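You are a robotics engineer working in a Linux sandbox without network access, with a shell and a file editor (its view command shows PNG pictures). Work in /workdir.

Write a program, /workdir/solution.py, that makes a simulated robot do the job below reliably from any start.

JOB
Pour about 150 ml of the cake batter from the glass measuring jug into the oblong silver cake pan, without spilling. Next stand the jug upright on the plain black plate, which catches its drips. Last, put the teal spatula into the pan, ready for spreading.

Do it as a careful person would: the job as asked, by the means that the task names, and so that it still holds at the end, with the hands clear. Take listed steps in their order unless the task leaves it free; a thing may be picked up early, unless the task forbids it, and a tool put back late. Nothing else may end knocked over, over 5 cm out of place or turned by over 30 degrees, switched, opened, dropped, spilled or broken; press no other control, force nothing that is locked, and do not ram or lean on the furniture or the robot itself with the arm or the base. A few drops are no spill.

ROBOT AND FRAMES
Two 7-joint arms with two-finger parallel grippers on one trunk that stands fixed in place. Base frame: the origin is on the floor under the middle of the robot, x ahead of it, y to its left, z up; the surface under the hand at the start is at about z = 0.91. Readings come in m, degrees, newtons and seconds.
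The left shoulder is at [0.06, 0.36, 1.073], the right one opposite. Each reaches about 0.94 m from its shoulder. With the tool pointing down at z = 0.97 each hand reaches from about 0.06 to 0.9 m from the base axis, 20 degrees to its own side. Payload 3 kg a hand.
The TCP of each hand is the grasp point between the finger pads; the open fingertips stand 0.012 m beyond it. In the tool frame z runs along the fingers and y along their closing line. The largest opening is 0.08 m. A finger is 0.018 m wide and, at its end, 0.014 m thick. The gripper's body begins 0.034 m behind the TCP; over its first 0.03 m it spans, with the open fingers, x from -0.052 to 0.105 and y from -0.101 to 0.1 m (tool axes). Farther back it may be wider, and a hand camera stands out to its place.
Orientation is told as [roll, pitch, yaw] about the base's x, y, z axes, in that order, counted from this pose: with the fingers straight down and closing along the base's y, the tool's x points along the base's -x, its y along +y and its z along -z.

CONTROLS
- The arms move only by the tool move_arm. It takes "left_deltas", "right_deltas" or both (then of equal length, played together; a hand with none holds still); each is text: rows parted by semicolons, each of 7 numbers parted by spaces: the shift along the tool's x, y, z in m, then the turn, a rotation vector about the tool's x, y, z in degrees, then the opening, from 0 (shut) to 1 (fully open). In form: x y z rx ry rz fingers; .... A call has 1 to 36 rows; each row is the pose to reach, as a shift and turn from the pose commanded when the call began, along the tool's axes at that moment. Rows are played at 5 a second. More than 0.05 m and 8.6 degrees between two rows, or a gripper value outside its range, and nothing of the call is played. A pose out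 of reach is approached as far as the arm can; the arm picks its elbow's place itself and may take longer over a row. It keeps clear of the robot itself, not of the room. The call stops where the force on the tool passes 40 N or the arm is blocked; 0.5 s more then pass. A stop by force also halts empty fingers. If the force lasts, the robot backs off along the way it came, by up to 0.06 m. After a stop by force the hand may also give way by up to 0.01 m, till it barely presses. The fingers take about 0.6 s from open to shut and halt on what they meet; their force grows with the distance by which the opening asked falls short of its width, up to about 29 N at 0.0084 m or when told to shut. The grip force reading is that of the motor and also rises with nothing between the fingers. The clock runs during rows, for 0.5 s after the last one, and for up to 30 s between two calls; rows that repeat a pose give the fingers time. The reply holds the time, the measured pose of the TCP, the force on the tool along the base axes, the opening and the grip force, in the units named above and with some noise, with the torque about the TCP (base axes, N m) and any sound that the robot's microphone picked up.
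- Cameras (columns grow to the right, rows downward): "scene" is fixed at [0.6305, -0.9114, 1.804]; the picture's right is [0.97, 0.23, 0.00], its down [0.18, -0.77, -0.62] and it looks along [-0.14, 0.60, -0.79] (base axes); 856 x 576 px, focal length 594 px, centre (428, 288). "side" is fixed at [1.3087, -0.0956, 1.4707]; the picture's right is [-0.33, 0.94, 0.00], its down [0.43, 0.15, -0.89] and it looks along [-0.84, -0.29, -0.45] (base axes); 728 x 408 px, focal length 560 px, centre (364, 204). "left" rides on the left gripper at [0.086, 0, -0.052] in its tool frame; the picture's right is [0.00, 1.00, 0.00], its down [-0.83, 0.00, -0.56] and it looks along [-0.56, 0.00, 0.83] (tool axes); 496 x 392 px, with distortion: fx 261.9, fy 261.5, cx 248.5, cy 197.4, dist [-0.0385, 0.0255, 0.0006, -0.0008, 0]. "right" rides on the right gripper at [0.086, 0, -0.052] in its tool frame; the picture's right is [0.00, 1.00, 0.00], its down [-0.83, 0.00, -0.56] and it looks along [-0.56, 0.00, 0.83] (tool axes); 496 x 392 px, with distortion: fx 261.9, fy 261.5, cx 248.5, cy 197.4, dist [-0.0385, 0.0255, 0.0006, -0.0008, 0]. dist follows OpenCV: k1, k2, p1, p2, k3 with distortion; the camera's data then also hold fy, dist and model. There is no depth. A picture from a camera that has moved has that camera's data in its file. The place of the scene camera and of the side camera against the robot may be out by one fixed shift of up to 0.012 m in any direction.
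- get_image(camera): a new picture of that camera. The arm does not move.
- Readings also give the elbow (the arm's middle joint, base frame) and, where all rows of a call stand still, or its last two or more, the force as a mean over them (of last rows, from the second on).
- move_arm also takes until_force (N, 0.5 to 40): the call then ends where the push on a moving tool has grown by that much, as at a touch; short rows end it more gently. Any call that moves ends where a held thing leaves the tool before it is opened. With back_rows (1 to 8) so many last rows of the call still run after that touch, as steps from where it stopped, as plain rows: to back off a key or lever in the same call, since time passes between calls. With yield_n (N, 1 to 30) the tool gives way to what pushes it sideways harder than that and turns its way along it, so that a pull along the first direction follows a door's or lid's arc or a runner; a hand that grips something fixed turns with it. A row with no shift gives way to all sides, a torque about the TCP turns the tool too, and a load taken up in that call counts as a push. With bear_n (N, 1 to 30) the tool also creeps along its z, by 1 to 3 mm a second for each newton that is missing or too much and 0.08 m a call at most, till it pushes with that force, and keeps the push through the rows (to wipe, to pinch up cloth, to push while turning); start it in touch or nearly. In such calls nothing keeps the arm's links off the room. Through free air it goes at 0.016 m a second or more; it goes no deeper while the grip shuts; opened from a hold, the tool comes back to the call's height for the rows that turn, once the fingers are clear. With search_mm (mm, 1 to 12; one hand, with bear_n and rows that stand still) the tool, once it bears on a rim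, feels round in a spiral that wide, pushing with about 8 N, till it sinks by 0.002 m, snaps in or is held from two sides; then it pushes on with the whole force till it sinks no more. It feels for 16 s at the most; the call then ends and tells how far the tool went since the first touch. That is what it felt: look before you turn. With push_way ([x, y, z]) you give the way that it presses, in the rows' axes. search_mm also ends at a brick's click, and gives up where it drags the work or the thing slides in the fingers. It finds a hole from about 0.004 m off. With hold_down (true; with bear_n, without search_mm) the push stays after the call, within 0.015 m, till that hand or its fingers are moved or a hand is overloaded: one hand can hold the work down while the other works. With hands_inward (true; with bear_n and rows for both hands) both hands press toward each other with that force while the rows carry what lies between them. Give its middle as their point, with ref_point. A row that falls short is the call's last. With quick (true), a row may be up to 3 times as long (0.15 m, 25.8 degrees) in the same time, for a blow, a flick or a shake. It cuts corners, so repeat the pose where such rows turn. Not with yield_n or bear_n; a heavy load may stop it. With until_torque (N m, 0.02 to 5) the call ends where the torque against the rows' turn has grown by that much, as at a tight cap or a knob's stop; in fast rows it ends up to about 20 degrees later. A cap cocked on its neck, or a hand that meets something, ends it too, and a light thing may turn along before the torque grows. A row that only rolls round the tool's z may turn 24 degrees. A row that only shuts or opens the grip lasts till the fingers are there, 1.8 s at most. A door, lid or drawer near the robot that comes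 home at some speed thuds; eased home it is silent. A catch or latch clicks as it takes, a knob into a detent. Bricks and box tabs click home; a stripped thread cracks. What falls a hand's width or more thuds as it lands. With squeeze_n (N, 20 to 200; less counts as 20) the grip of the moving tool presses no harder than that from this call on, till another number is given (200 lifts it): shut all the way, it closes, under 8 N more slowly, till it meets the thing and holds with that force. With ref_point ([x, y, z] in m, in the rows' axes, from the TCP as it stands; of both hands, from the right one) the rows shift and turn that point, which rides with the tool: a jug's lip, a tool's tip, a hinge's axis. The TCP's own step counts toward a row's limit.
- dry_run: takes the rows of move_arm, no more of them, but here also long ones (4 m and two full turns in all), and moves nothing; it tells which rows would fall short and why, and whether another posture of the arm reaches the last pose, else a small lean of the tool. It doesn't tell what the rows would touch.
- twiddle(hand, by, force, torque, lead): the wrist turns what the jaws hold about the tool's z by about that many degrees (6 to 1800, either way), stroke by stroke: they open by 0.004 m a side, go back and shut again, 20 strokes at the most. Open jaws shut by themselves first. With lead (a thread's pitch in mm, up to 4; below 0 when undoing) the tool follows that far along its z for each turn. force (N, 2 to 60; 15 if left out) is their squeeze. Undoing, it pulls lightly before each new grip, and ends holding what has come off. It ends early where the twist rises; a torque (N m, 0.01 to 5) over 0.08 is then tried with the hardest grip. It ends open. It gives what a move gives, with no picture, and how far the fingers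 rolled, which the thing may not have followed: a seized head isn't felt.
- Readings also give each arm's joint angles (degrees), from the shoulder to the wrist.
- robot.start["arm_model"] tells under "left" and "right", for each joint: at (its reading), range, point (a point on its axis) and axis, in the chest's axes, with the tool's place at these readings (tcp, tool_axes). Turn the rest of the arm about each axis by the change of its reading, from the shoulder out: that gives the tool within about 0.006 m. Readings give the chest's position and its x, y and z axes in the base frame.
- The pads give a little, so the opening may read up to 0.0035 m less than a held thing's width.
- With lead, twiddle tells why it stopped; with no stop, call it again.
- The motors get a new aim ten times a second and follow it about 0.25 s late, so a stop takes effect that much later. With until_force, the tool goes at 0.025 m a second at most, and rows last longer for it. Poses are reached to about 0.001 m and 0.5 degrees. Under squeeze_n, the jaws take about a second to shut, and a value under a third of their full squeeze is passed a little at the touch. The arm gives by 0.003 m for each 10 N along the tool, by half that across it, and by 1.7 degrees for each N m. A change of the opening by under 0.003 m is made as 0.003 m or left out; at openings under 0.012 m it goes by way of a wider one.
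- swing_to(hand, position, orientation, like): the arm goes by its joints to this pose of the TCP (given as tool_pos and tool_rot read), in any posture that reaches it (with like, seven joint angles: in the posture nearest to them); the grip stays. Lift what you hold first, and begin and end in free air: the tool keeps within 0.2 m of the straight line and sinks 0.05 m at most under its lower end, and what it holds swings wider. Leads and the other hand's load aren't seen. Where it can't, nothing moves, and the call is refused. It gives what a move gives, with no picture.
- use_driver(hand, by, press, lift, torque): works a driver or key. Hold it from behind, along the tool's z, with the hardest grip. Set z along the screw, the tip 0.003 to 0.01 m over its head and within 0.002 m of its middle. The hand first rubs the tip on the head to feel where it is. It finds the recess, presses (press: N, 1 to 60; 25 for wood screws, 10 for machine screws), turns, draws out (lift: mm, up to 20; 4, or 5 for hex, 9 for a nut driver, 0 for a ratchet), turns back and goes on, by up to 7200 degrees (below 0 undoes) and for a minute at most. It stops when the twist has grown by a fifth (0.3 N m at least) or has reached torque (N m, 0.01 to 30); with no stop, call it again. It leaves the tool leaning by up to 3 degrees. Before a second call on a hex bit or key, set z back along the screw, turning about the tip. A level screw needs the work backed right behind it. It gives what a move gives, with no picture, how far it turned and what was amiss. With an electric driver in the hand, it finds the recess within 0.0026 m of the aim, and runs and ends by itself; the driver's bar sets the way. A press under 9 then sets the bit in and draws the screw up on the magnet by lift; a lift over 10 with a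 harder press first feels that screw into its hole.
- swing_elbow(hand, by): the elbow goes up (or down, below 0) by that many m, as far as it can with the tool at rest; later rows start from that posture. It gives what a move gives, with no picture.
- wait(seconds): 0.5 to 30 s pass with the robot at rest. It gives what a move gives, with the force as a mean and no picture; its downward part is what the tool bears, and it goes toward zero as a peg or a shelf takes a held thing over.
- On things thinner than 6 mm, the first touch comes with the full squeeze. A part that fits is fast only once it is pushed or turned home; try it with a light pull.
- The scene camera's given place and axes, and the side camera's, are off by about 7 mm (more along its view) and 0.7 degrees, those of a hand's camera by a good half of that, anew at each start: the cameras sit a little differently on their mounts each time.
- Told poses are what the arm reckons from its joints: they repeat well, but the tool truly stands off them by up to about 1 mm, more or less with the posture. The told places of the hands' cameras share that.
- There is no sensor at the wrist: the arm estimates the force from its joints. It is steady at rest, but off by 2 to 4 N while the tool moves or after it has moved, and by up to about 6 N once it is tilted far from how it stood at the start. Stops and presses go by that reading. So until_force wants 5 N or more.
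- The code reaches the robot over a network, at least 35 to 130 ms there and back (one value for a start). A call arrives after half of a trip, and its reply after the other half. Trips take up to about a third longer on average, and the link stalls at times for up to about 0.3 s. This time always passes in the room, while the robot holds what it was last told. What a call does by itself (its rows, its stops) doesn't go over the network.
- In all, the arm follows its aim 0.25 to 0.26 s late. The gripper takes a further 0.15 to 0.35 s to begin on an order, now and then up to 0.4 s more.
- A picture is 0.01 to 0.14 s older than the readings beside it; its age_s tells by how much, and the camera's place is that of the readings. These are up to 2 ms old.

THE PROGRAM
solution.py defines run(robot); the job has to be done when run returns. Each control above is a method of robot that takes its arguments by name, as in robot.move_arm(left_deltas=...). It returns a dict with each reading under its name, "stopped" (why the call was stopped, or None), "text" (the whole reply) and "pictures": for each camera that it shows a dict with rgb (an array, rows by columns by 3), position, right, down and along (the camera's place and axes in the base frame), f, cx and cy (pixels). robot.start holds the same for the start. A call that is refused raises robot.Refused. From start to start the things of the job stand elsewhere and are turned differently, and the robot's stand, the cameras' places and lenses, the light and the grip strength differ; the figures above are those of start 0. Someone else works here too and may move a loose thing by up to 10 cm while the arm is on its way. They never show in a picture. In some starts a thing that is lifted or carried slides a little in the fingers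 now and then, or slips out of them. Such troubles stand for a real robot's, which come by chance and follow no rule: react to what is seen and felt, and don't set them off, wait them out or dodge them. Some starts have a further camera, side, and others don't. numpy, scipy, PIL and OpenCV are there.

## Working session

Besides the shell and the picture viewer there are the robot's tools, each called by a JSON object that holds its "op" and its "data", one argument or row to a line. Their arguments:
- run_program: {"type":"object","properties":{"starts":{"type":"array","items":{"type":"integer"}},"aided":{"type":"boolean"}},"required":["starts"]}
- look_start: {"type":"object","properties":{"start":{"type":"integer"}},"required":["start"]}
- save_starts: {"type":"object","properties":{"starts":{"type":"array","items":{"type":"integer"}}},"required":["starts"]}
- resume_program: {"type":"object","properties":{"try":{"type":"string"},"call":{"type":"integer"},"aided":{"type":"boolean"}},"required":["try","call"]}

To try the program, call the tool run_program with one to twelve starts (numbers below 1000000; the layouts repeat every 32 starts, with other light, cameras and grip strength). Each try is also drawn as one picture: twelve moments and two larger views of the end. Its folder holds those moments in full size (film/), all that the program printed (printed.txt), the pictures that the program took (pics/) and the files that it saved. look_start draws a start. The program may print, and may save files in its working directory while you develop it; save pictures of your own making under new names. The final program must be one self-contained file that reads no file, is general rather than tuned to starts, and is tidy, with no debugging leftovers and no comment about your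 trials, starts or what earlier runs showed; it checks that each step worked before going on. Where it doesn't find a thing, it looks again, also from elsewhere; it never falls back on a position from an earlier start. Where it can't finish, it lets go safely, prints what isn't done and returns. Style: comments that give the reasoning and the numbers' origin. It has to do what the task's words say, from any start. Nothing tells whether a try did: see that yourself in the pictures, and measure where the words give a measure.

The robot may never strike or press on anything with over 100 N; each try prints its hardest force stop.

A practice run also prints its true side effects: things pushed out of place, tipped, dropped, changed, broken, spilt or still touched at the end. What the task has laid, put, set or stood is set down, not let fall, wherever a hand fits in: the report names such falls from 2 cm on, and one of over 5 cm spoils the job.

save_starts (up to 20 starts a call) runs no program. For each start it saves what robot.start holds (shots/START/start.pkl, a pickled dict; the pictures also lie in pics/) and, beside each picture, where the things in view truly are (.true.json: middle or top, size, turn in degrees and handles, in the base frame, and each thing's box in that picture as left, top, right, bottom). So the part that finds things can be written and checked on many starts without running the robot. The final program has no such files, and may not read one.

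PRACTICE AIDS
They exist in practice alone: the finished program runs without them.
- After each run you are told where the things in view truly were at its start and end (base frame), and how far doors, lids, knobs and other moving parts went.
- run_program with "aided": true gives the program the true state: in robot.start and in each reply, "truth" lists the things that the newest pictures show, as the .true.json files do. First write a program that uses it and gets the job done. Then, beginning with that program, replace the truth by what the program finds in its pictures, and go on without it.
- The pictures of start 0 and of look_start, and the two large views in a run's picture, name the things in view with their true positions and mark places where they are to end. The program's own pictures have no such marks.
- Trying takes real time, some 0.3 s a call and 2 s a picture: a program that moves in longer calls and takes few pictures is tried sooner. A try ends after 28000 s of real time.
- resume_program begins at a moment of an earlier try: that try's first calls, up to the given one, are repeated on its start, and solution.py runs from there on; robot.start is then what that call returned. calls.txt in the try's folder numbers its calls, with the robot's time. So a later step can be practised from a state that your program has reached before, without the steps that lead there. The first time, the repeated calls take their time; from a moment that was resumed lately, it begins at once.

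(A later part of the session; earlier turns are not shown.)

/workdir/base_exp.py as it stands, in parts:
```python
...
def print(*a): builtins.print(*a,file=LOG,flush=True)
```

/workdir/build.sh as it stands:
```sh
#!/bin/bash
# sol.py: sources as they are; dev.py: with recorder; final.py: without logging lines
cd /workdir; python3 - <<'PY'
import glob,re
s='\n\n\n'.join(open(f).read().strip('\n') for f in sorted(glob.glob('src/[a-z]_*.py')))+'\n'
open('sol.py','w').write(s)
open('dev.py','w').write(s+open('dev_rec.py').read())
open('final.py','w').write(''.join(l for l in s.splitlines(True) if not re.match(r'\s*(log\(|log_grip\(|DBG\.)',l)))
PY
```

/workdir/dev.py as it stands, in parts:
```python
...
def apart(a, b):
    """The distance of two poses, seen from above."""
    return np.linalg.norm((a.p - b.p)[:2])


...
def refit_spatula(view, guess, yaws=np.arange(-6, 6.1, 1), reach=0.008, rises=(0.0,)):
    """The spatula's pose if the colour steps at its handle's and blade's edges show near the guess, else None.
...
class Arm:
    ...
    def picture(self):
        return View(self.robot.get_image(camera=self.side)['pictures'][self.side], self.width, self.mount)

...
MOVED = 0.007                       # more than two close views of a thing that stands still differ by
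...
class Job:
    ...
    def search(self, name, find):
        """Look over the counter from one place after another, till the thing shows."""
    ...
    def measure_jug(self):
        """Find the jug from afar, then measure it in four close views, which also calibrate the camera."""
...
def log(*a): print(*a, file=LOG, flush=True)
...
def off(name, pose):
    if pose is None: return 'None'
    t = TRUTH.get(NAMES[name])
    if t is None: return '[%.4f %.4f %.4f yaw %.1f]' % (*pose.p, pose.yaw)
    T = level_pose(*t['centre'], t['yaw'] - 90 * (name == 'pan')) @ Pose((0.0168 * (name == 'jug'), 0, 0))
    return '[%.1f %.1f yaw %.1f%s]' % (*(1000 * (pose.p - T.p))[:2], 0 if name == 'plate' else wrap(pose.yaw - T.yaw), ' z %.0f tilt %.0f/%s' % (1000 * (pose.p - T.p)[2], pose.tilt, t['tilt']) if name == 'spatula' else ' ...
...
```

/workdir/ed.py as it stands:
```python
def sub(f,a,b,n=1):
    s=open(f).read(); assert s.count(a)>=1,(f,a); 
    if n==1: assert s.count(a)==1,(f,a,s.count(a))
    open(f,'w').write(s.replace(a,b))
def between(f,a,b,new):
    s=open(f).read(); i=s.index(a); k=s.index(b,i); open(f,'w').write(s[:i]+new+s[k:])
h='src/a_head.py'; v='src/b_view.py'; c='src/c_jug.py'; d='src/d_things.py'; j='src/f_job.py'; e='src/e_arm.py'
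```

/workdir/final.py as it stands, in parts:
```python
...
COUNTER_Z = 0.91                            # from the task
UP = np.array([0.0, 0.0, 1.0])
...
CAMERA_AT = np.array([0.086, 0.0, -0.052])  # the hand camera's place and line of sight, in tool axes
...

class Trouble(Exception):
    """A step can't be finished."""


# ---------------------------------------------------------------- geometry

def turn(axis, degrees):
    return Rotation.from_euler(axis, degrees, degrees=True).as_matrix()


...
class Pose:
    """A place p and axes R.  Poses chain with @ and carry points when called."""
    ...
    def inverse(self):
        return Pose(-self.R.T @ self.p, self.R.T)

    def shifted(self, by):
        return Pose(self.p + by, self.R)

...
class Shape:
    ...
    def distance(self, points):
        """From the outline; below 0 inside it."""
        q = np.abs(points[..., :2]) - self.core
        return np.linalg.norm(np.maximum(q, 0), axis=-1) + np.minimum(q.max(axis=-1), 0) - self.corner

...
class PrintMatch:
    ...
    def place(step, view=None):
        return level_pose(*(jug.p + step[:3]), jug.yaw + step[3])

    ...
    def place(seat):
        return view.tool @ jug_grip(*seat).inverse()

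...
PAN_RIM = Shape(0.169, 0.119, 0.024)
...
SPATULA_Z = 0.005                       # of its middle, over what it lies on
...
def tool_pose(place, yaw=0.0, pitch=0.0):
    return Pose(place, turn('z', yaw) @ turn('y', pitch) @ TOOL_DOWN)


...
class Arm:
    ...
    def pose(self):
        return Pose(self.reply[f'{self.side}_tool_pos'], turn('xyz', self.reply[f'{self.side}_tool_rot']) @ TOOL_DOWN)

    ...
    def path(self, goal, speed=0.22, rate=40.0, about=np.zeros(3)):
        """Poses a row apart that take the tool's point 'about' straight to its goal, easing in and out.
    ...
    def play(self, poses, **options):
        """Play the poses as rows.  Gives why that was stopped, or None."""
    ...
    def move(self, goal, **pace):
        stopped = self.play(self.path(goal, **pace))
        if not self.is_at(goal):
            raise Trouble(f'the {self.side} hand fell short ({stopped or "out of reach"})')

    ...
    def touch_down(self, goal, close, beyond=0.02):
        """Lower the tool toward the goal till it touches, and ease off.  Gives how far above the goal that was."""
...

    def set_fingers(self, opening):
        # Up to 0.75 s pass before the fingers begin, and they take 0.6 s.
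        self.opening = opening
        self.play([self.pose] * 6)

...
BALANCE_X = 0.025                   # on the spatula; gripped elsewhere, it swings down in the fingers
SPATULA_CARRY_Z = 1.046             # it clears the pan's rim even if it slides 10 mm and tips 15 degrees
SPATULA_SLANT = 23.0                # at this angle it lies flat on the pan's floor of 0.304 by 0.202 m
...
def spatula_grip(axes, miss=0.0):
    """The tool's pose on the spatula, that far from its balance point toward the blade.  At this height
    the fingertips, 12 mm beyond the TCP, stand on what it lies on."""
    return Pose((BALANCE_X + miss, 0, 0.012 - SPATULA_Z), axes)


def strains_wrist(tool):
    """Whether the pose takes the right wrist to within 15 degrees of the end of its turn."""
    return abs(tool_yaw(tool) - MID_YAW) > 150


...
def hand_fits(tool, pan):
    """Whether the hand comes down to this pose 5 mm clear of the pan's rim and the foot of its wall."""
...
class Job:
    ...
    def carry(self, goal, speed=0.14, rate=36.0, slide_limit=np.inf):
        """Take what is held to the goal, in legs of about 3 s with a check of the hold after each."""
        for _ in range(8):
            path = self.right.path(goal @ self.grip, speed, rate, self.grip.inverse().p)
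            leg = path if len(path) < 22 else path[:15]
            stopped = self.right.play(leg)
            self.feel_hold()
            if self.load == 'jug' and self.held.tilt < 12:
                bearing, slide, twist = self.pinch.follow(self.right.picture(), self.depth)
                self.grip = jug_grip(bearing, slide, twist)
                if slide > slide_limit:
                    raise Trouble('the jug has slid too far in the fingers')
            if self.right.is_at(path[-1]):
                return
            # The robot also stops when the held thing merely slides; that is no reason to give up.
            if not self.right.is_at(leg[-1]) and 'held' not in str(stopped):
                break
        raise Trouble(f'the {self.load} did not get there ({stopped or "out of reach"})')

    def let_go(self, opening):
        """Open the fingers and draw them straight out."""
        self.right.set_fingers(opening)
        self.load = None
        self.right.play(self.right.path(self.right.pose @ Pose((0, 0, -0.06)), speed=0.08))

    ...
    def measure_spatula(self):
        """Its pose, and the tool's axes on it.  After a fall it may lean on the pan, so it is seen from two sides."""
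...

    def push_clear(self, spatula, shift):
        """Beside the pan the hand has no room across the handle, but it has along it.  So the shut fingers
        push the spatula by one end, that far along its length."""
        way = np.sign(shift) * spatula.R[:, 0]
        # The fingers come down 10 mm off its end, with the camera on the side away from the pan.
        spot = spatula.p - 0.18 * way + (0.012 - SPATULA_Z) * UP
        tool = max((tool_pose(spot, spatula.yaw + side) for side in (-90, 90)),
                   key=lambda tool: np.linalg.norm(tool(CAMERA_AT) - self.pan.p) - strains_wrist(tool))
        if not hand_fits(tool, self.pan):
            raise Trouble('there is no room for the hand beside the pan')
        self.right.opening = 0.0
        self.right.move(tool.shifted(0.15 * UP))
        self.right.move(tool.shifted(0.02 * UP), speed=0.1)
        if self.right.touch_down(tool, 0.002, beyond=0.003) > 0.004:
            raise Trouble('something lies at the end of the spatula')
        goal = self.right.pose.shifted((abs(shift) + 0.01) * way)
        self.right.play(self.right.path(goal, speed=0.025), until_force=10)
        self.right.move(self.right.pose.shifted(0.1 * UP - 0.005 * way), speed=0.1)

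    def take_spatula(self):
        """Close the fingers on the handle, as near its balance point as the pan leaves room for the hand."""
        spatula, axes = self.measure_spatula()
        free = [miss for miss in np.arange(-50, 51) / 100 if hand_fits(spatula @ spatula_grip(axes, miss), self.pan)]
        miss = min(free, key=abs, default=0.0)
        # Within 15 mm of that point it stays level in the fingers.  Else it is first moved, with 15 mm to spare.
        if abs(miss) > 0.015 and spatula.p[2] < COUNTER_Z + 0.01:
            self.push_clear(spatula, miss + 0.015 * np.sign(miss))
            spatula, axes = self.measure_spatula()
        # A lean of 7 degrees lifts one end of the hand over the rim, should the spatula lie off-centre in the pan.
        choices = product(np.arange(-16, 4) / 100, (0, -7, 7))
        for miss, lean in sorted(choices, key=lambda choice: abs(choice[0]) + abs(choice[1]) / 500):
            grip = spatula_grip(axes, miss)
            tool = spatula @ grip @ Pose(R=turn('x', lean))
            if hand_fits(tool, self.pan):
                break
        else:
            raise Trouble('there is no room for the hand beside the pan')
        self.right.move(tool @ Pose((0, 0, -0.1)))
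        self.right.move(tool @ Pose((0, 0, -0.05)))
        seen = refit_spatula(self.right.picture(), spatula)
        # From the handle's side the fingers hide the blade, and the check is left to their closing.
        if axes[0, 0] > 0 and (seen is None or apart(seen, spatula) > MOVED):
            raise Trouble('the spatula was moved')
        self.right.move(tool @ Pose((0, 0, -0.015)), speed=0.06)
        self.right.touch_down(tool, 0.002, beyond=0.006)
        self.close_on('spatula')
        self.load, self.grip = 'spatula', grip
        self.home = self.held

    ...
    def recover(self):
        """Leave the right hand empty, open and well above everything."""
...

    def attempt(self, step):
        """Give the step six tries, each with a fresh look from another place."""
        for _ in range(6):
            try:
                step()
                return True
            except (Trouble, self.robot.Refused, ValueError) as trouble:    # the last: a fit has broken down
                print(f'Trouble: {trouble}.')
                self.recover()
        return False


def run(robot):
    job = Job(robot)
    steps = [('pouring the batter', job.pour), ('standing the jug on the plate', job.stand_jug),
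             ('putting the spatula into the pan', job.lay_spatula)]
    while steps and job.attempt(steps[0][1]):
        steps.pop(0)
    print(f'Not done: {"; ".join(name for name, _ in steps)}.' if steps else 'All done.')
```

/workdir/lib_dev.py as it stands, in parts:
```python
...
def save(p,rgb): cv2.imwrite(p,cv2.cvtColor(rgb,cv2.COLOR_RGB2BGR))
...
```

```bash
cd /workdir; cp -r src src_old37; cat > fix6.py <<'EOF'
from ed import *
sub(h, '''class Trouble(Exception):
    """A step can't be finished."""
''', '''class Trouble(Exception):
    """A step can't be finished."""


class Slide(Trouble):
    """The jug is still held, but too near its rim to be trusted over the pan."""
''')
sub(j, "raise Trouble('the jug has slid too far in the fingers')", "raise Slide('the jug has slid too far in the fingers')")
between(j, "    def attempt(self, step):", "\n\ndef run(robot)", '''    def attempt(self, step):
        """Give the step six tries, each with a fresh look from another place.  A slide in the fingers
        is mended by a new grip and says little against the next try, so it counts as a quarter."""
        tries = 0
        while tries < 6:
            try:
                step()
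                return True
            except (Trouble, self.robot.Refused, ValueError) as trouble:    # the last: a fit has broken down
                log('TROUBLE', self.right.reply['time'], trouble)
                print(f'Trouble: {trouble}.')
                tries += 0.25 if isinstance(trouble, Slide) else 1
                self.recover()
        return False
''')
between(j, "    def push_clear(self, spatula, shift):", "        self.right.move(tool @ Pose((0, 0, -0.1)))", '''    def pushing_pose(self, spatula, way):
        """Beside the pan the hand may have no room across the handle, and yet have it along it.  So the shut
        fingers stand 10 mm off the spatula's end, with the camera on the side away from the pan."""
        spot = spatula.p - 0.18 * way + (0.012 - SPATULA_Z) * UP
        return max((tool_pose(spot, spatula.yaw + side) for side in (-90, 90)),
                   key=lambda tool: np.linalg.norm(tool(CAMERA_AT) - self.pan.p) - strains_wrist(tool))

    def stand_fingers(self, tool):
        """Bring the shut fingers down onto the counter."""
        self.right.opening = 0.0
        self.right.move(tool.shifted(0.15 * UP))
        self.right.move(tool.shifted(0.02 * UP), speed=0.1)
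        if self.right.touch_down(tool, 0.002, beyond=0.003) > 0.004:
            raise Trouble('something lies at the end of the spatula')

    def make_room(self, spatula, axes):
        """Slide the spatula along its length, the shortest way that frees its balance point with 15 mm to spare.
        It is drawn by its handle where the hand fits on that, and else pushed by its end."""
        for miss in sorted(np.arange(-50, 51) / 100, key=abs):
            if not hand_fits(spatula @ spatula_grip(axes, miss), self.pan):
                continue
            way, length = np.sign(miss) * turn('z', spatula.yaw)[:, 0], abs(miss) + 0.015
            if HANDLE_SPOTS[0] <= miss <= HANDLE_SPOTS[-1]:
                self.grip_spatula(spatula, axes)
                self.right.play(self.right.path(self.right.pose.shifted(length * way + 0.002 * UP)), until_force=10)
                self.let_go(0.03)
            elif hand_fits(self.pushing_pose(spatula, way), self.pan):
                self.stand_fingers(self.pushing_pose(spatula, way))
                self.right.play(self.right.path(self.right.pose.shifted((length + 0.01) * way)), until_force=10)
            else:
                continue
            log('  made room', miss, self.right.pose.p)
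            self.right.move(self.right.pose.shifted(0.1 * UP - 0.005 * way), speed=0.1)
            return

    def take_spatula(self):
        """Within 15 mm of its balance point the spatula stays level in the fingers.  If it lies outside
        the pan, and so close by that the hand doesn't fit there, it is moved first."""
        spatula, axes = self.measure_spatula()
        cramped = not any(hand_fits(spatula @ spatula_grip(axes, miss), self.pan) for miss in (-0.01, 0, 0.01))
        if cramped and spatula.p[2] < COUNTER_Z + 0.02 and PAN_RIM.distance(self.pan.inverse()(spatula.p)) > 0:
            self.make_room(spatula, axes)
            spatula, axes = self.measure_spatula()
        self.grip_spatula(spatula, axes)

    def grip_spatula(self, spatula, axes):
        """Close the fingers on the handle, as near its balance point as the pan leaves room for the hand."""
        # A lean of 7 degrees lifts one end of the hand over the rim, should the spatula lie off-centre in the pan.
        choices = product(HANDLE_SPOTS, (0, -7, 7))
        for miss, lean in sorted(choices, key=lambda choice: abs(choice[0]) + abs(choice[1]) / 500):
            grip = spatula_grip(axes, miss)
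            tool = spatula @ grip @ Pose(R=turn('x', lean))
            if hand_fits(tool, self.pan):
                break
        else:
            raise Trouble('there is no room for the hand beside the pan')
''')
sub(j, "self.right.path(self.right.pose.shifted(length * way + 0.002 * UP)), until_force=10)", "XX1)")
sub(j, "self.right.path(self.right.pose.shifted((length + 0.01) * way)), until_force=10)", "XX2)")
sub(j, "                self.right.play(XX1)\n", "                self.right.nudge(length * way + 0.002 * UP)\n")
sub(j, "                self.right.play(XX2)\n", "                self.right.nudge((length + 0.01) * way)\n")
sub(e, "    def set_fingers(self, opening):", '''    def nudge(self, shift):
        """Shift the tool slowly, and stop at 10 N: well over the reading's error and a light thing's friction."""
        self.play(self.path(self.pose.shifted(shift), speed=0.025), until_force=10)

    def set_fingers(self, opening):''')
sub(j, "SPATULA_CARRY_Z = 1.046 ", "HANDLE_SPOTS = np.arange(-16, 4) / 100      # from that point toward the blade: where the handle can be gripped\nSPATULA_CARRY_Z = 1.046 ")
EOF
python3 fix6.py; ./build.sh; awk 'length>120' final.py; grep -n "def distance" -A14 src/b_view.py; cat dev_sp2.py; grep -v dry_run runs/038_start81/calls.txt | tail -90 | tr '\n' ';'; cat runs/038_start81/printed.txt
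```

```text
129:    def distance(self, points):
130-        """From the outline; below 0 inside it."""
131-        q = np.abs(points[..., :2]) - self.core
132-        return np.linalg.norm(np.maximum(q, 0), axis=-1) + np.minimum(q.max(axis=-1), 0) - self.corner
133-
134-    def outline(self, count):
135-        """Evenly spaced points on the outline, and their outward normals."""
136-        bearing = np.radians(np.arange(0.5, 361))
137-        normals = np.c_[np.cos(bearing), np.sin(bearing), 0 * bearing]
138-        points = self.corner * normals + np.sign(normals) * np.r_[self.core, 0]
139-        length = np.r_[0, np.cumsum(np.linalg.norm(np.diff(points, axis=0), axis=1))]
140-        wanted = np.arange(count) * length[-1] / count
141-        return [np.array([np.interp(wanted, length, c) for c in part.T]).T for part in (points, normals)]
142-
143-

def _run(robot):
    job = Job(robot)
    job.left.move(LEFT_REST)
    job.pan = job.search('pan', find_pan); job.plate = job.search('plate', find_plate)
    job.measure_jug()
    log('==== RESULT', job.attempt(job.lay_spatula), TRUTH.get('teal spatula'))
153 132.6 s get_image;154 135.9 s move_arm;155 136.0 s get_image;156 137.3 s get_image;158 139.2 s move_arm;159 139.2 s get_image;160 140.5 s get_image;161 144.3 s move_arm;162 145.1 s move_arm;163 147.2 s move_arm;164 148.8 s move_arm;165 149.9 s move_arm;171 153.8 s move_arm;172 153.8 s get_image;175 157.1 s move_arm;176 157.1 s get_image;181 161.6 s move_arm;182 161.7 s get_image;185 165.4 s move_arm;186 165.4 s get_image;188 169.1 s move_arm;189 169.2 s get_image;191 170.8 s move_arm;192 170.9 s get_image;193 173.8 s move_arm;194 175.0 s move_arm;195 175.0 s get_image;196 176.4 s move_arm;197 178.8 s move_arm;198 179.6 s move_arm;199 181.8 s move_arm;201 184.4 s move_arm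;202 186.1 s move_arm;203 187.3 s move_arm;204 189.5 s move_arm;205 191.6 s move_arm;206 193.2 s move_arm;207 194.3 s move_arm;210 197.8 s move_arm;211 197.9 s get_image;214 201.3 s move_arm;215 201.3 s get_image;217 204.4 s move_arm;218 204.4 s get_image;220 206.1 s move_arm;221 206.1 s get_image;222 208.2 s move_arm;223 209.3 s move_arm;226 212.4 s move_arm;227 212.4 s get_image;229 216.6 s move_arm;230 216.6 s get_image;232 220.2 s move_arm;233 220.3 s get_image;235 221.9 s move_arm;236 221.9 s get_image;237 223.9 s move_arm;238 225.1 s move_arm;241 228.1 s move_arm;242 228.2 s get_image;245 231.4 s move_arm;246 231.4 s get_image;248 235.6 s move_arm;249 235.7 s get_image;251 237.3 s move_arm;252 237.4 s get_image;253 239.6 s move_arm;254 240.8 s move_arm;257 244.1 s move_arm;258 244.1 s get_image;260 248.3 s move_arm;261 248.3 s get_image;263 252.1 s move_arm;264 252.1 s get_image;266 253.8 s move_arm;267 253.8 s get_image;268 256.1 s move_arm;269 257.3 s move_arm;272 260.3 s move_arm;273 260.4 s get_image;278 265.1 s move_arm;279 265.1 s get_image;282 269.0 s move_arm;283 269.0 s get_image;285 272.1 s move_arm;286 272.2 s get_image;288 273.8 s move_arm;289 273.8 s get_image;290 276.1 s move_arm;291 277.2 s move_arm;Trouble: the jug is not where it seemed to be.
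Poured 148 ml.
Trouble: the spatula has slipped out of the fingers.
Trouble: there is no room for the hand beside the pan.
Trouble: there is no room for the hand beside the pan.
Trouble: there is no room for the hand beside the pan.
Trouble: there is no room for the hand beside the pan.
Trouble: there is no room for the hand beside the pan.
Not done: putting the spatula into the pan.
```

```bash
cd /workdir; python3 - <<'EOF'
from ed import *
sub(j, "if cramped and spatula.p[2] < COUNTER_Z + 0.02 and PAN_RIM", "if cramped and spatula.p[2] < COUNTER_Z + 0.03 and PAN_RIM")
sub(j, '''If it lies outside
        the pan, and so close by that the hand doesn't fit there, it is moved first."""''', '''If it lies low down
        beside the pan, so close that the hand doesn't fit there, it is moved first."""''')
EOF
./build.sh; awk 'length>120' final.py; cp dev.py solution.py
```

```text
(no output)
```

{"op": "run_program", "data": {
  "starts": [81,74]
}}

```text
start 81: the program ran to its end; ended at 189 s after 185 calls; force stops 0; side effects: none; picture: runs/041_start81/film.png
truly, at the start (base frame, m): glass measuring jug middle [0.567, -0.409, 0.965], turned 71.0 degrees; oblong cake pan middle [0.665, -0.132, 0.953], turned 93.0 degrees; side plate middle [0.883, -0.422, 0.92], turned 174.0 degrees; teal spatula middle [0.424, -0.365, 0.915], turned 91.0 degrees; hand mixer speed slider middle [0.455, -0.642, 1.065], slid to 0.0 (shut 0.0, open 0.012); beater eject button middle [0.424, -0.645, 1.064], slid to -0.0 (shut 0.0, open 0.004); hand mixer middle [0.42, -0.654, 0.985], turned 95.0 degrees; measuring spoon middle [0.516, -0.728, 0.929], turned -65.0 degrees
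truly, at the end (base frame, m): glass measuring jug middle [0.865, -0.433, 0.971], turned 29.0 degrees; oblong cake pan middle [0.665, -0.132, 0.953], turned 93.0 degrees; side plate middle [0.883, -0.422, 0.92], turned 174.0 degrees; teal spatula middle [0.667, -0.139, 0.933], turned 160.0 degrees; far left burner knob middle [0.535, 0.369, 0.926], turned to 0.0 degrees (shut 0.0, open 200.0)
truly, parts that move: hand mixer speed slider slides from 0 (shut) to 12 (open) mm: 0 at the start, 0 to 0 on the way, 0 at the end; beater eject button slides from 0 (shut) to 4 (open) mm: -0 at the start, -0 to -0 on the way, -0 at the end; far left burner knob turns from 0 (shut) to 200 (open) degrees: 0 at the start, 0 to 0 on the way, 0 at the end; stand mixer whisk turns from 0 (shut) to 360 (open) degrees: 0 at the start, 0 to 0 on the way, 0 at the end; top peninsula drawer slides from 0 (shut) to 475 (open) mm: 0 at the start, 0 to 0 on the way, 0 at the end; second peninsula drawer slides from 0 (shut) to 475 (open) mm: 0 at the start, 0 to 0 on the way, 0 at the end; oven temperature dial turns from 0 (shut) to 260 (open) degrees: 0 at the start, 0 to 0 on the way, 0 at the end
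Poured 150 ml.
All done.

start 74: the program ran to its end; ended at 177 s after 162 calls; force stops 0; side effects: none; picture: runs/041_start74/film.png
truly, at the start (base frame, m): glass measuring jug middle [0.592, -0.42, 0.965], turned -152.0 degrees; oblong cake pan middle [0.665, -0.132, 0.953], turned 93.0 degrees; side plate middle [0.908, -0.459, 0.92], turned 92.0 degrees; teal spatula middle [0.417, -0.394, 0.915], turned 89.0 degrees; hand mixer speed slider middle [0.455, -0.642, 1.065], slid to 0.0 (shut 0.0, open 0.012); beater eject button middle [0.424, -0.645, 1.064], slid to -0.0 (shut 0.0, open 0.004); hand mixer middle [0.42, -0.654, 0.985], turned 95.0 degrees; measuring spoon middle [0.516, -0.728, 0.929], turned -65.0 degrees; ornate teaspoon middle [0.505, -0.791, 0.931], turned -25.0 degrees
truly, at the end (base frame, m): glass measuring jug middle [0.895, -0.467, 0.971], turned 27.0 degrees; oblong cake pan middle [0.665, -0.132, 0.953], turned 93.0 degrees; side plate middle [0.908, -0.459, 0.92], turned 92.0 degrees; teal spatula middle [0.669, -0.14, 0.933], turned 160.0 degrees; far left burner knob middle [0.535, 0.369, 0.926], turned to 0.0 degrees (shut 0.0, open 200.0)
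truly, parts that move: hand mixer speed slider slides from 0 (shut) to 12 (open) mm: 0 at the start, 0 to 0 on the way, 0 at the end; beater eject button slides from 0 (shut) to 4 (open) mm: -0 at the start, -0 to -0 on the way, -0 at the end; far left burner knob turns from 0 (shut) to 200 (open) degrees: 0 at the start, 0 to 0 on the way, 0 at the end; stand mixer whisk turns from 0 (shut) to 360 (open) degrees: 0 at the start, 0 to 0 on the way, 0 at the end; top peninsula drawer slides from 0 (shut) to 475 (open) mm: 0 at the start, 0 to 0 on the way, 0 at the end; second peninsula drawer slides from 0 (shut) to 475 (open) mm: 0 at the start, 0 to 0 on the way, 0 at the end; oven temperature dial turns from 0 (shut) to 260 (open) degrees: 0 at the start, 0 to 0 on the way, 0 at the end
Poured 149 ml.
All done.
```

```bash
cd /workdir; cat > dev_sp3.py <<'EOF'

def _run(robot):
    job = Job(robot)
    job.pan = job.search('pan', find_pan); job.plate = Pose((0.883, -0.422, 0.929)); job.depth = 0.022
    try: job.measure_jug()
    except Trouble as t: log('no jug', t)
    job.fallen = 'spatula'
    log('==== RESULT', job.attempt(job.lay_spatula), TRUTH.get('teal spatula'))
EOF
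cat dev.py dev_sp3.py > solution.py
```

```text
(no output)
```

{"op": "resume_program", "data": {
  "try": "038_start81",
  "call": 207,
  "aided": true
}}

```text
start 81: the program ran to its end; ended at 362 s after 167 calls; force stops 0; side effects: spatula was dropped, not set down; teal spatula was let fall 12 cm into its place; picture: runs/042_start81/film.png
truly, at the start (base frame, m): glass measuring jug middle [0.567, -0.409, 0.965], turned 71.0 degrees; oblong cake pan middle [0.665, -0.132, 0.953], turned 93.0 degrees; side plate middle [0.883, -0.422, 0.92], turned 174.0 degrees; teal spatula middle [0.424, -0.365, 0.915], turned 91.0 degrees; hand mixer speed slider middle [0.455, -0.642, 1.065], slid to 0.0 (shut 0.0, open 0.012); beater eject button middle [0.424, -0.645, 1.064], slid to -0.0 (shut 0.0, open 0.004); hand mixer middle [0.42, -0.654, 0.985], turned 95.0 degrees; measuring spoon middle [0.516, -0.728, 0.929], turned -65.0 degrees
truly, at the end (base frame, m): glass measuring jug middle [0.868, -0.433, 0.971], turned 29.0 degrees; oblong cake pan middle [0.665, -0.132, 0.953], turned 93.0 degrees; side plate middle [0.883, -0.422, 0.92], turned 174.0 degrees; teal spatula middle [0.501, -0.321, 0.92], turned 114.0 degrees; hand mixer speed slider middle [0.455, -0.642, 1.065], slid to 0.0 (shut 0.0, open 0.012); beater eject button middle [0.424, -0.645, 1.064], slid to -0.0 (shut 0.0, open 0.004); hand mixer middle [0.42, -0.654, 0.985], turned 95.0 degrees; top peninsula drawer middle [0.617, -0.285, 0.777], slid to 0.0 (shut 0.0, open 0.475); far left burner knob middle [0.535, 0.369, 0.926], turned to 0.0 degrees (shut 0.0, open 200.0)
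truly, parts that move: hand mixer speed slider slides from 0 (shut) to 12 (open) mm: 0 at the start, 0 to 0 on the way, 0 at the end; beater eject button slides from 0 (shut) to 4 (open) mm: -0 at the start, -0 to -0 on the way, -0 at the end; far left burner knob turns from 0 (shut) to 200 (open) degrees: 0 at the start, 0 to 0 on the way, 0 at the end; stand mixer whisk turns from 0 (shut) to 360 (open) degrees: 0 at the start, 0 to 0 on the way, 0 at the end; top peninsula drawer slides from 0 (shut) to 475 (open) mm: 0 at the start, 0 to 0 on the way, 0 at the end; second peninsula drawer slides from 0 (shut) to 475 (open) mm: 0 at the start, 0 to 0 on the way, 0 at the end; oven temperature dial turns from 0 (shut) to 260 (open) degrees: 0 at the start, 0 to 0 on the way, 0 at the end
Trouble: the spatula was moved.
Trouble: the spatula was moved.
Trouble: the spatula was moved.
Trouble: the spatula was moved.
Trouble: the spatula was moved.
Trouble: the spatula was moved.
```

```bash
cd /workdir; cp final_037.py solution.py; cut -c1-330 runs/042_start81/log.txt; ls runs/042_start81/pics | tr '\n' ' '
```

```text
jug [3.2 5.5 yaw -4.9] match 0.31 V 138 misfit 0.13 [-2.5 -2.8  4.6  3.  -6.3  2.6]
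no jug the jug is not where it seemed to be
pan [0.5 2.0 yaw 0.4] right camera V 146.7
in pan? [1.3 2.9 yaw 0.0 z 10 tilt 0/1]
spatula [-0.0 -0.9 yaw 0.0 z 10 tilt 0/1] ['[-2.1 -0.6 yaw 0.0 z -5 tilt 0/1]', '[-2.0 -0.2 yaw 0.0 z 10 tilt 0/1]'] [-0.6 0.2 yaw 0.0 z 0 tilt 0/1] [0.75 0.86]
  pre-grasp [-0.025  0.     0.007] 0 None [0.65 0.02]
TROUBLE 231.7 the spatula was moved
pan [0.7 2.2 yaw 0.3] right camera V 146.7
in pan? [-0.0 -1.2 yaw 0.0 z -5 tilt 0/1]
spatula [2.8 1.8 yaw 0.0 z 10 tilt 0/1] ['[-2.3 0.2 yaw 0.0 z -5 tilt 0/1]', '[-2.0 -0.2 yaw 0.0 z 10 tilt 0/1]'] [-0.7 0.7 yaw 0.0 z -1 tilt 0/1] [0.75 0.85]
  pre-grasp [-0.025  0.     0.007] 0 None [0.66 0.  ]
TROUBLE 259.1 the spatula was moved
pan [0.4 1.7 yaw 0.3] right camera V 146.7
in pan? [1.4 2.9 yaw 0.0 z 10 tilt 0/1]
spatula [1.7 2.8 yaw 0.0 z 10 tilt 0/1] ['[-1.2 -0.8 yaw 0.0 z -5 tilt 0/1]', '[-2.0 -0.2 yaw 0.0 z 10 tilt 0/1]'] [-0.2 0.2 yaw 0.0 z -2 tilt 0/1] [0.74 0.86]
  pre-grasp [-0.025  0.     0.007] 0 None [0.65 0.01]
TROUBLE 282.1 the spatula was moved
pan [0.4 2.0 yaw 0.3] right camera V 146.8
in pan? [1.3 2.7 yaw 0.0 z 10 tilt 0/1]
spatula [-3.0 -7.2 yaw 0.0 z 25 tilt 0/1] ['[1.2 0.7 yaw 0.0 z 10 tilt 0/1]', '[-3.0 -0.6 yaw -1.0 z 10 tilt 0/1]'] [-0.9 0.6 yaw -0.4 z -4 tilt 2/1] [0.76 0.85]
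  pre-grasp [-0.025  0.     0.007] 0 None [0.67 0.03]
TROUBLE 307.2 the spatula was moved
pan [0.5 2.1 yaw 0.3] right camera V 146.8
in pan? [1.4 2.8 yaw 0.0 z 10 tilt 0/1]
spatula [0.3 3.3 yaw 0.0 z 10 tilt 0/1] ['[-2.1 0.1 yaw 0.0 z -5 tilt 0/1]', '[-2.8 -1.0 yaw -1.0 z 10 tilt 0/1]'] [-1.0 0.3 yaw -0.5 z -3 tilt 2/1] [0.76 0.84]
  pre-grasp [-0.025  0.     0.007] 0 None [0.68 0.  ]
TROUBLE 331.5 the spatula was moved
pan [0.7 2.0 yaw 0.3] right camera V 146.7
in pan? [1.4 2.8 yaw 0.0 z 10 tilt 0/1]
spatula [-0.1 -0.9 yaw 0.0 z 10 tilt 0/1] ['[-1.1 -0.6 yaw 0.0 z -5 tilt 0/1]', '[-2.0 -0.2 yaw 0.0 z 10 tilt 0/1]'] [-0.1 0.3 yaw 0.0 z -2 tilt 0/1] [0.75 0.86]
  pre-grasp [-0.025  0.     0.007] 0 None [0.66 0.01]
TROUBLE 355.6 the spatula was moved
==== RESULT False {'name': 'teal spatula', 'centre': [0.501, -0.321, 0.92], 'size': [0.311, 0.058, 0.011], 'yaw': 114.0, 'tilt': 1, 'foot_top_z': [0.913, 0.927]}
238_right.json 238_right.png 241_right.json 241_right.png 247_right.json 247_right.png 253_right.json 253_right.png 261_right.json 261_right.png 264_right.json 264_right.png 274_right.json 274_right.png 279_right.json 279_right.png 282_right.json 282_right.png 285_right.json 285_right.png 288_right.json 288_right.png 292_right.json 292_right.png 300_right.json 300_right.png 307_right.json 307_right.png 311_right.json 311_right.png 314_right.json 314_right.png 317_right.json 317_right.png 321_right.json 321_right.png 329_right.json 329_right.png 334_right.json 334_right.png 337_right.json 337_right.png 340_right.json 340_right.png 343_right.json 343_right.png 352_right.json 352_right.png 355_right.json 355_right.png 358_right.json 358_right.png 361_right.json 361_right.png 365_right.json 365_right.png 373_right.json 373_right.png 377_right.json 377_right.png 381_right.json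 381_right.png 384_right.json 384_right.png 387_right.json 387_right.png 395_right.json 395_right.png 399_right.json 399_right.png 402_right.json 402_right.png 405_right.json 405_right.png 408_right.json 408_right.png 
```

```bash
cd /workdir; python3 - <<'EOF'
from PIL import Image
n=['282','285','288','292']
im=Image.new('RGB',(992,784))
for k,a in enumerate(n): im.paste(Image.open(f'runs/042_start81/pics/{a}_right.png'),((k%2)*496,(k//2)*392))
im.save('/tmp/m.png')
EOF
cat q18.py; sed -n 1,128p src/b_view.py
```

```text
from ev import *
import json
from PIL import Image, ImageDraw
def load(run,name,opening=0.08):
    d=json.load(open(f'runs/{run}/pics/{name}.json')); d['rgb']=np.array(Image.open(f'runs/{run}/pics/{name}.png').convert('RGB')); return View(d,opening)
def hide(v,P,side):
    grip=Pose((BALANCE_X,0,0.007),turn('z',180)@TOOL_DOWN); pose=level_pose(0,0,0,180+side*23); g=P@pose.shifted((0.003,-pose(grip.p)[1],0))
    T=level_pose(*g.p[:2],SPATULA_CARRY_Z,g.yaw)@grip; v.hide(T(np.r_[HAND-(0,0,0.034),HAND-(0,0,0.12)]))
if __name__=='__main__':
  ims=[]
  for run,P,names in (('031_start24',level_pose(0.615,-0.132,PAN_RIM_Z,3),('177_left','184_left')),('031_start21',level_pose(0.665,-0.082,PAN_RIM_Z,3),('168_left',))):
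    for n in names:
        v=load(run,n); hide(v,P,-1 if '24' in run else 1); pan=find_pan(v,P); print(run,n,v.pose.p,pan and ((1000*(pan.p-P.p)).round(1),round(pan.yaw-3,1)),DBG[-1])
        im=Image.fromarray(v.rgb.astype(np.uint8)).resize((744,588),Image.LANCZOS); dr=ImageDraw.Draw(im)
        for pose,col in ((P,'red'),(pan,'lime')):
            if pose is None: continue
            for q in (v.project(pose(PAN_RIM.outline(60)[0]))+0.5)*1.5: dr.ellipse([q[0]-1,q[1]-1,q[0]+1,q[1]+1],fill=col)
        ims.append(np.array(im))
  ims.append(np.array(Image.open('runs/031_start21/pics/181_right.png').convert('RGB').resize((744,588),Image.LANCZOS)))
  Image.fromarray(np.vstack([np.hstack(ims[:2]),np.hstack(ims[2:])])).save('pics/v.png')
# ---------------------------------------------------------------- pictures

def blur(image, sigma):
    return cv2.GaussianBlur(image, (0, 0), sigma)


class View:
    """One picture with its camera.  A hand camera's view also knows the tool's pose and the opening."""

    def __init__(self, picture, opening=None, mount=np.zeros(6)):
        self.rgb = picture['rgb'].astype(np.float32)
        self.grey = self.rgb.mean(axis=2)
        # Red parts batter, steel and granite best from the black plate; its logarithm takes out the exposure.
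        self.light = np.log(blur(self.rgb[..., 0], 0.7) + 15)
        self.edges = blur(np.tanh(np.hypot(*np.gradient(self.light)) / 0.08), 0.8)
        self.focal = np.array([picture['f'], picture.get('fy', picture['f'])])
        self.centre = np.array([picture['cx'], picture['cy']])
        self.dist = np.array(picture.get('dist', np.zeros(5)), float)
        u, _, vt = np.linalg.svd(np.array([picture[k] for k in ('right', 'down', 'along')], float).T)
        self.told = Pose(picture['position'], u @ vt)
        self.correct(mount)
        self.clear = np.ones_like(self.grey)
        if opening is not None:
            axes = np.array([[0, 1, 0], np.cross(CAMERA_ALONG, [0, 1, 0]), CAMERA_ALONG]).T
            self.tool = self.told @ Pose(CAMERA_AT, axes).inverse()
            self.mask_fingers(opening)

    def correct(self, mount):
        """Take the camera's offset on its mount into account."""
        self.pose = self.told.nudged(mount)

    def mask_fingers(self, opening):
        """Pad and shank as boxes (x, y from the pad's face, z), 3 mm larger than they are."""
        for side in (-1, 1):
            for half, outer, top, tip in ((0.012, 0.018, -0.010, 0.016), (0.014, 0.031, -0.040, -0.004)):
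                corners = [(x, side * (opening / 2 + y), z)
                           for x in (-half, half) for y in (-0.004, outer) for z in (top, tip)]
                self.hide(self.tool(corners))

    def hide(self, corners):
        """Leave out of the picture what the body with these corners covers."""
        cv2.fillConvexPoly(self.clear, cv2.convexHull(self.project(corners).astype(np.int32)), 0)

    def project(self, points):
        """The pixels of points in the room, by OpenCV's lens model."""
        q = (points - self.pose.p) @ self.pose.R
        depth = np.maximum(q[..., 2], 0.01)
        x, y = np.clip(q[..., 0] / depth, -2, 2), np.clip(q[..., 1] / depth, -2, 2)
        k1, k2, p1, p2, k3 = self.dist
        r2 = x * x + y * y
        radial = 1 + r2 * (k1 + r2 * (k2 + r2 * k3))
        bent = np.stack([x * radial + 2 * p1 * x * y + p2 * (r2 + 2 * x * x),
                         y * radial + 2 * p2 * x * y + p1 * (r2 + 2 * y * y)], axis=-1)
        return bent * self.focal + self.centre

    def on_plane(self, pixels, z):
        """Where the pixels' rays meet the level plane at height z."""
        flat = ((pixels - self.centre) / self.focal).reshape(-1, 1, 2)
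        flat = cv2.undistortPoints(flat, np.eye(3), self.dist).reshape(-1, 2)
        rays = np.c_[flat, np.ones(len(flat))] @ self.pose.R.T
        return self.pose.p + rays * ((z - self.pose.p[2]) / rays[:, 2:])

    def sample(self, image, points):
        """The image's values at a two-dimensional array of points in the room; 0 outside the picture."""
        pixels = self.project(points).astype(np.float32)
        return cv2.remap(image, pixels[..., 0], pixels[..., 1], cv2.INTER_LINEAR)

    def sees(self, points):
        return self.sample(self.clear, points) > 0.99


def plan_grid(middle, half, z, step):
    """Points of a level square.  Sampling a view there gives a plan: rows along x, columns along y."""
    ticks = np.arange(-half, half, step)
    x, y = np.meshgrid(middle[0] + ticks, middle[1] + ticks, indexing='ij')
    return np.stack([x, y, np.full_like(x, z)], axis=-1)


def calibrate_mount(views, middle):
    """The hand camera's offset on its mount, and the median misfit.

    The camera sits several mm off its told place, too much for a finger that goes into a jug.  The
    offset is the one with which the granite's specks fall on the same spots in all views.
    """
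    grid = plan_grid(middle, 0.2, COUNTER_Z, 0.001)
    sift, found = cv2.SIFT_create(1200), []
    for view in views:
        plan = np.clip(view.sample(view.grey, grid) * 1.5, 0, 255).astype(np.uint8)
        seen = cv2.erode(view.sees(grid).astype(np.uint8), np.ones((9, 9), np.uint8))
        keys, words = sift.detectAndCompute(plan, seen)
        if len(keys) > 20:
            spots = grid[0, 0] + 0.001 * np.array([(key.pt[1], key.pt[0], 0) for key in keys])
            found.append((view, spots, words, view.project(spots)))
    pairs = []
    for i, (a, spots_a, words_a, pixels_a) in enumerate(found):
        # Lowe's ratio test; and no mounting error moves a speck by 25 mm.
        for b, spots_b, words_b, pixels_b in found[:i]:
            same = np.array([(m.queryIdx, m.trainIdx) for m, n in cv2.BFMatcher().knnMatch(words_a, words_b, k=2)
                             if m.distance < 0.7 * n.distance
                             and np.linalg.norm(spots_a[m.queryIdx] - spots_b[m.trainIdx]) < 0.025])
            if len(same) > 10:
                pairs.append((a, pixels_a[same[:, 0]], b, pixels_b[same[:, 1]]))
    if len(pairs) < 3:
        return None, np.inf

    def misfit(mount):
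        for view in views:
            view.correct(mount)
        gaps = [(a.on_plane(pa, COUNTER_Z) - b.on_plane(pb, COUNTER_Z))[:, :2].ravel() for a, pa, b, pb in pairs]
        return np.concatenate(gaps + [0.1 * mount])

    fit = least_squares(misfit, np.zeros(6), loss='cauchy', f_scale=0.0005, x_scale=0.001)
    return fit.x, np.median(np.abs(misfit(fit.x)))


def peak(values):
    """Index of each row's largest value, between samples by a parabola, and that value."""
    rows, k = np.arange(len(values)), np.clip(values.argmax(axis=1), 1, values.shape[1] - 2)
    before, top, after = values[rows, k - 1], values[rows, k], values[rows, k + 1]
    return k + np.clip((after - before) / np.maximum(2 * (2 * top - before - after), 1e-9), -1, 1), top


class Shape:
    """A rectangle with round corners, or a circle, about the origin."""

    def __init__(self, half_x, half_y, corner):
        self.core, self.corner = np.array([half_x, half_y]) - corner, corner
```

View /tmp/m.png

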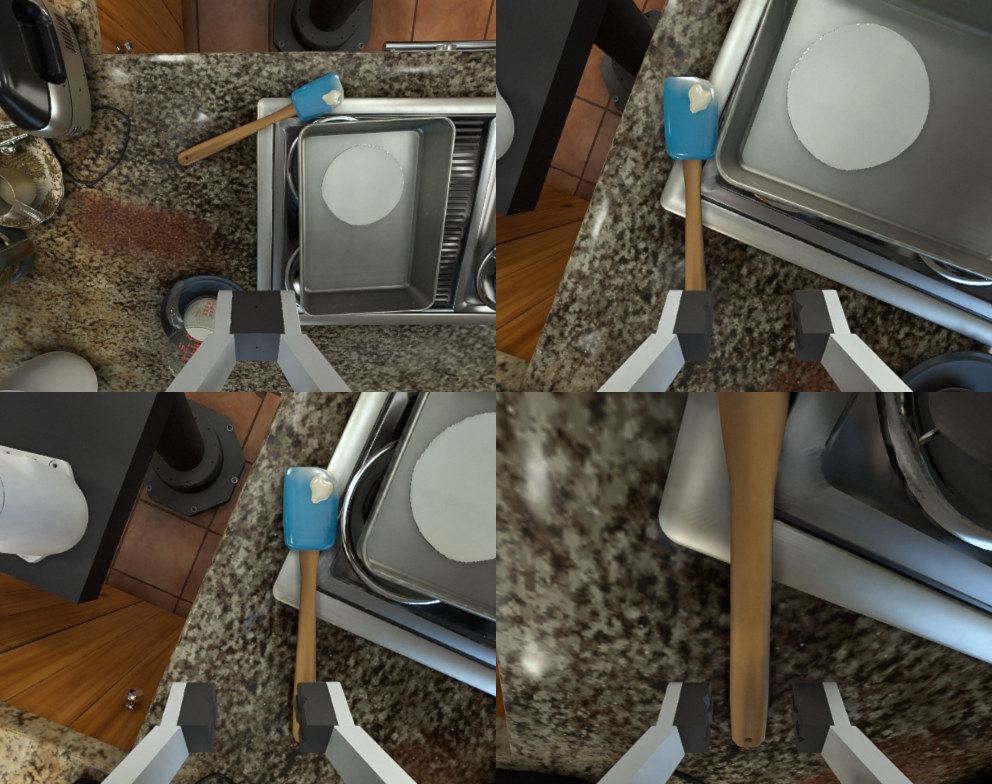

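```bash
cd /workdir; python3 - <<'EOF'
from ed import *
between(j, "        seen = refit_spatula(self.right.picture(), spatula)\n", "        self.right.move(tool @ Pose((0, 0, -0.015)), speed=0.06)", '''        # From the handle's side the fingers hide the blade, and over 20 mm down the handle it is out of the
        # picture.  There this last look is of no use, and the check is left to the fingers' closing.
        if axes[0, 0] > 0 and miss > -0.025:
            seen = refit_spatula(self.right.picture(), spatula)
            log('  pre-grasp', grip.p, lean, off('spatula', seen), np.round(DBG[-1], 2))
            if seen is None or apart(seen, spatula) > MOVED:
                raise Trouble('the spatula was moved')
''')
from PIL import Image
n=['253','261','264','274']
im=Image.new('RGB',(992,784))
for k,a in enumerate(n): im.paste(Image.open(f'runs/042_start81/pics/{a}_right.png'),((k%2)*496,(k//2)*392))
im.save('/tmp/m.png')
EOF
./build.sh; awk 'length>120' final.py; head -12 runs/041_start81/log.txt | cut -c1-200; grep -n "standing jug" runs/041*/log.txt; cat dev.py dev_sp3.py > solution.py
```

```text
pan [0.6661 -0.1249 0.9887 yaw 3.7] plate [0.8878 -0.4144 0.9290 yaw 0.0]
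jug [0.5727 -0.3919 0.9100 yaw 70.4] match 0.67 V 255 misfit 0.14 [-1.8 -3.   3.7  3.1 -8.9  3.7]
pre-grasp -34.0 126 [0.5730 -0.3913 0.9100 yaw 70.1] match 0.59
closed on jug 0.0037 [ 0.5289 -0.4244  0.9881]
pinch [ 0.2655  0.0022 -0.238 ] match 0.74
  hold t 39.6 match 0.72 slide 1.9 bearing -34.3 twist 0.2 
  hold t 43.0 match 0.15 slide 1.9 bearing -34.3 twist 0.2 
  hold t 47.6 match 0.16 slide 1.9 bearing -34.3 twist 0.2 
  hold t 51.8 match 0.15 slide 1.9 bearing -34.3 twist 0.2 
left [ 0.4527 -0.018   1.1795] [0.6673 -0.1400 0.9785 yaw 2.6] (np.float64(0.92), np.float64(0.72)) 
left [0.4875 0.0201 1.1808] None (np.float64(0.92), np.float64(0.6)) 
left [ 0.4355 -0.0463  1.1808] [0.6691 -0.1402 0.9779 yaw 2.5] (np.float64(0.92), np.float64(0.75)) 
runs/041_start74/log.txt:48:standing jug [0.9093 -0.4580 0.9160 yaw 26.6] match 0.75
runs/041_start81/log.txt:52:standing jug [0.8803 -0.4238 0.9160 yaw 29.0] match 0.80
```

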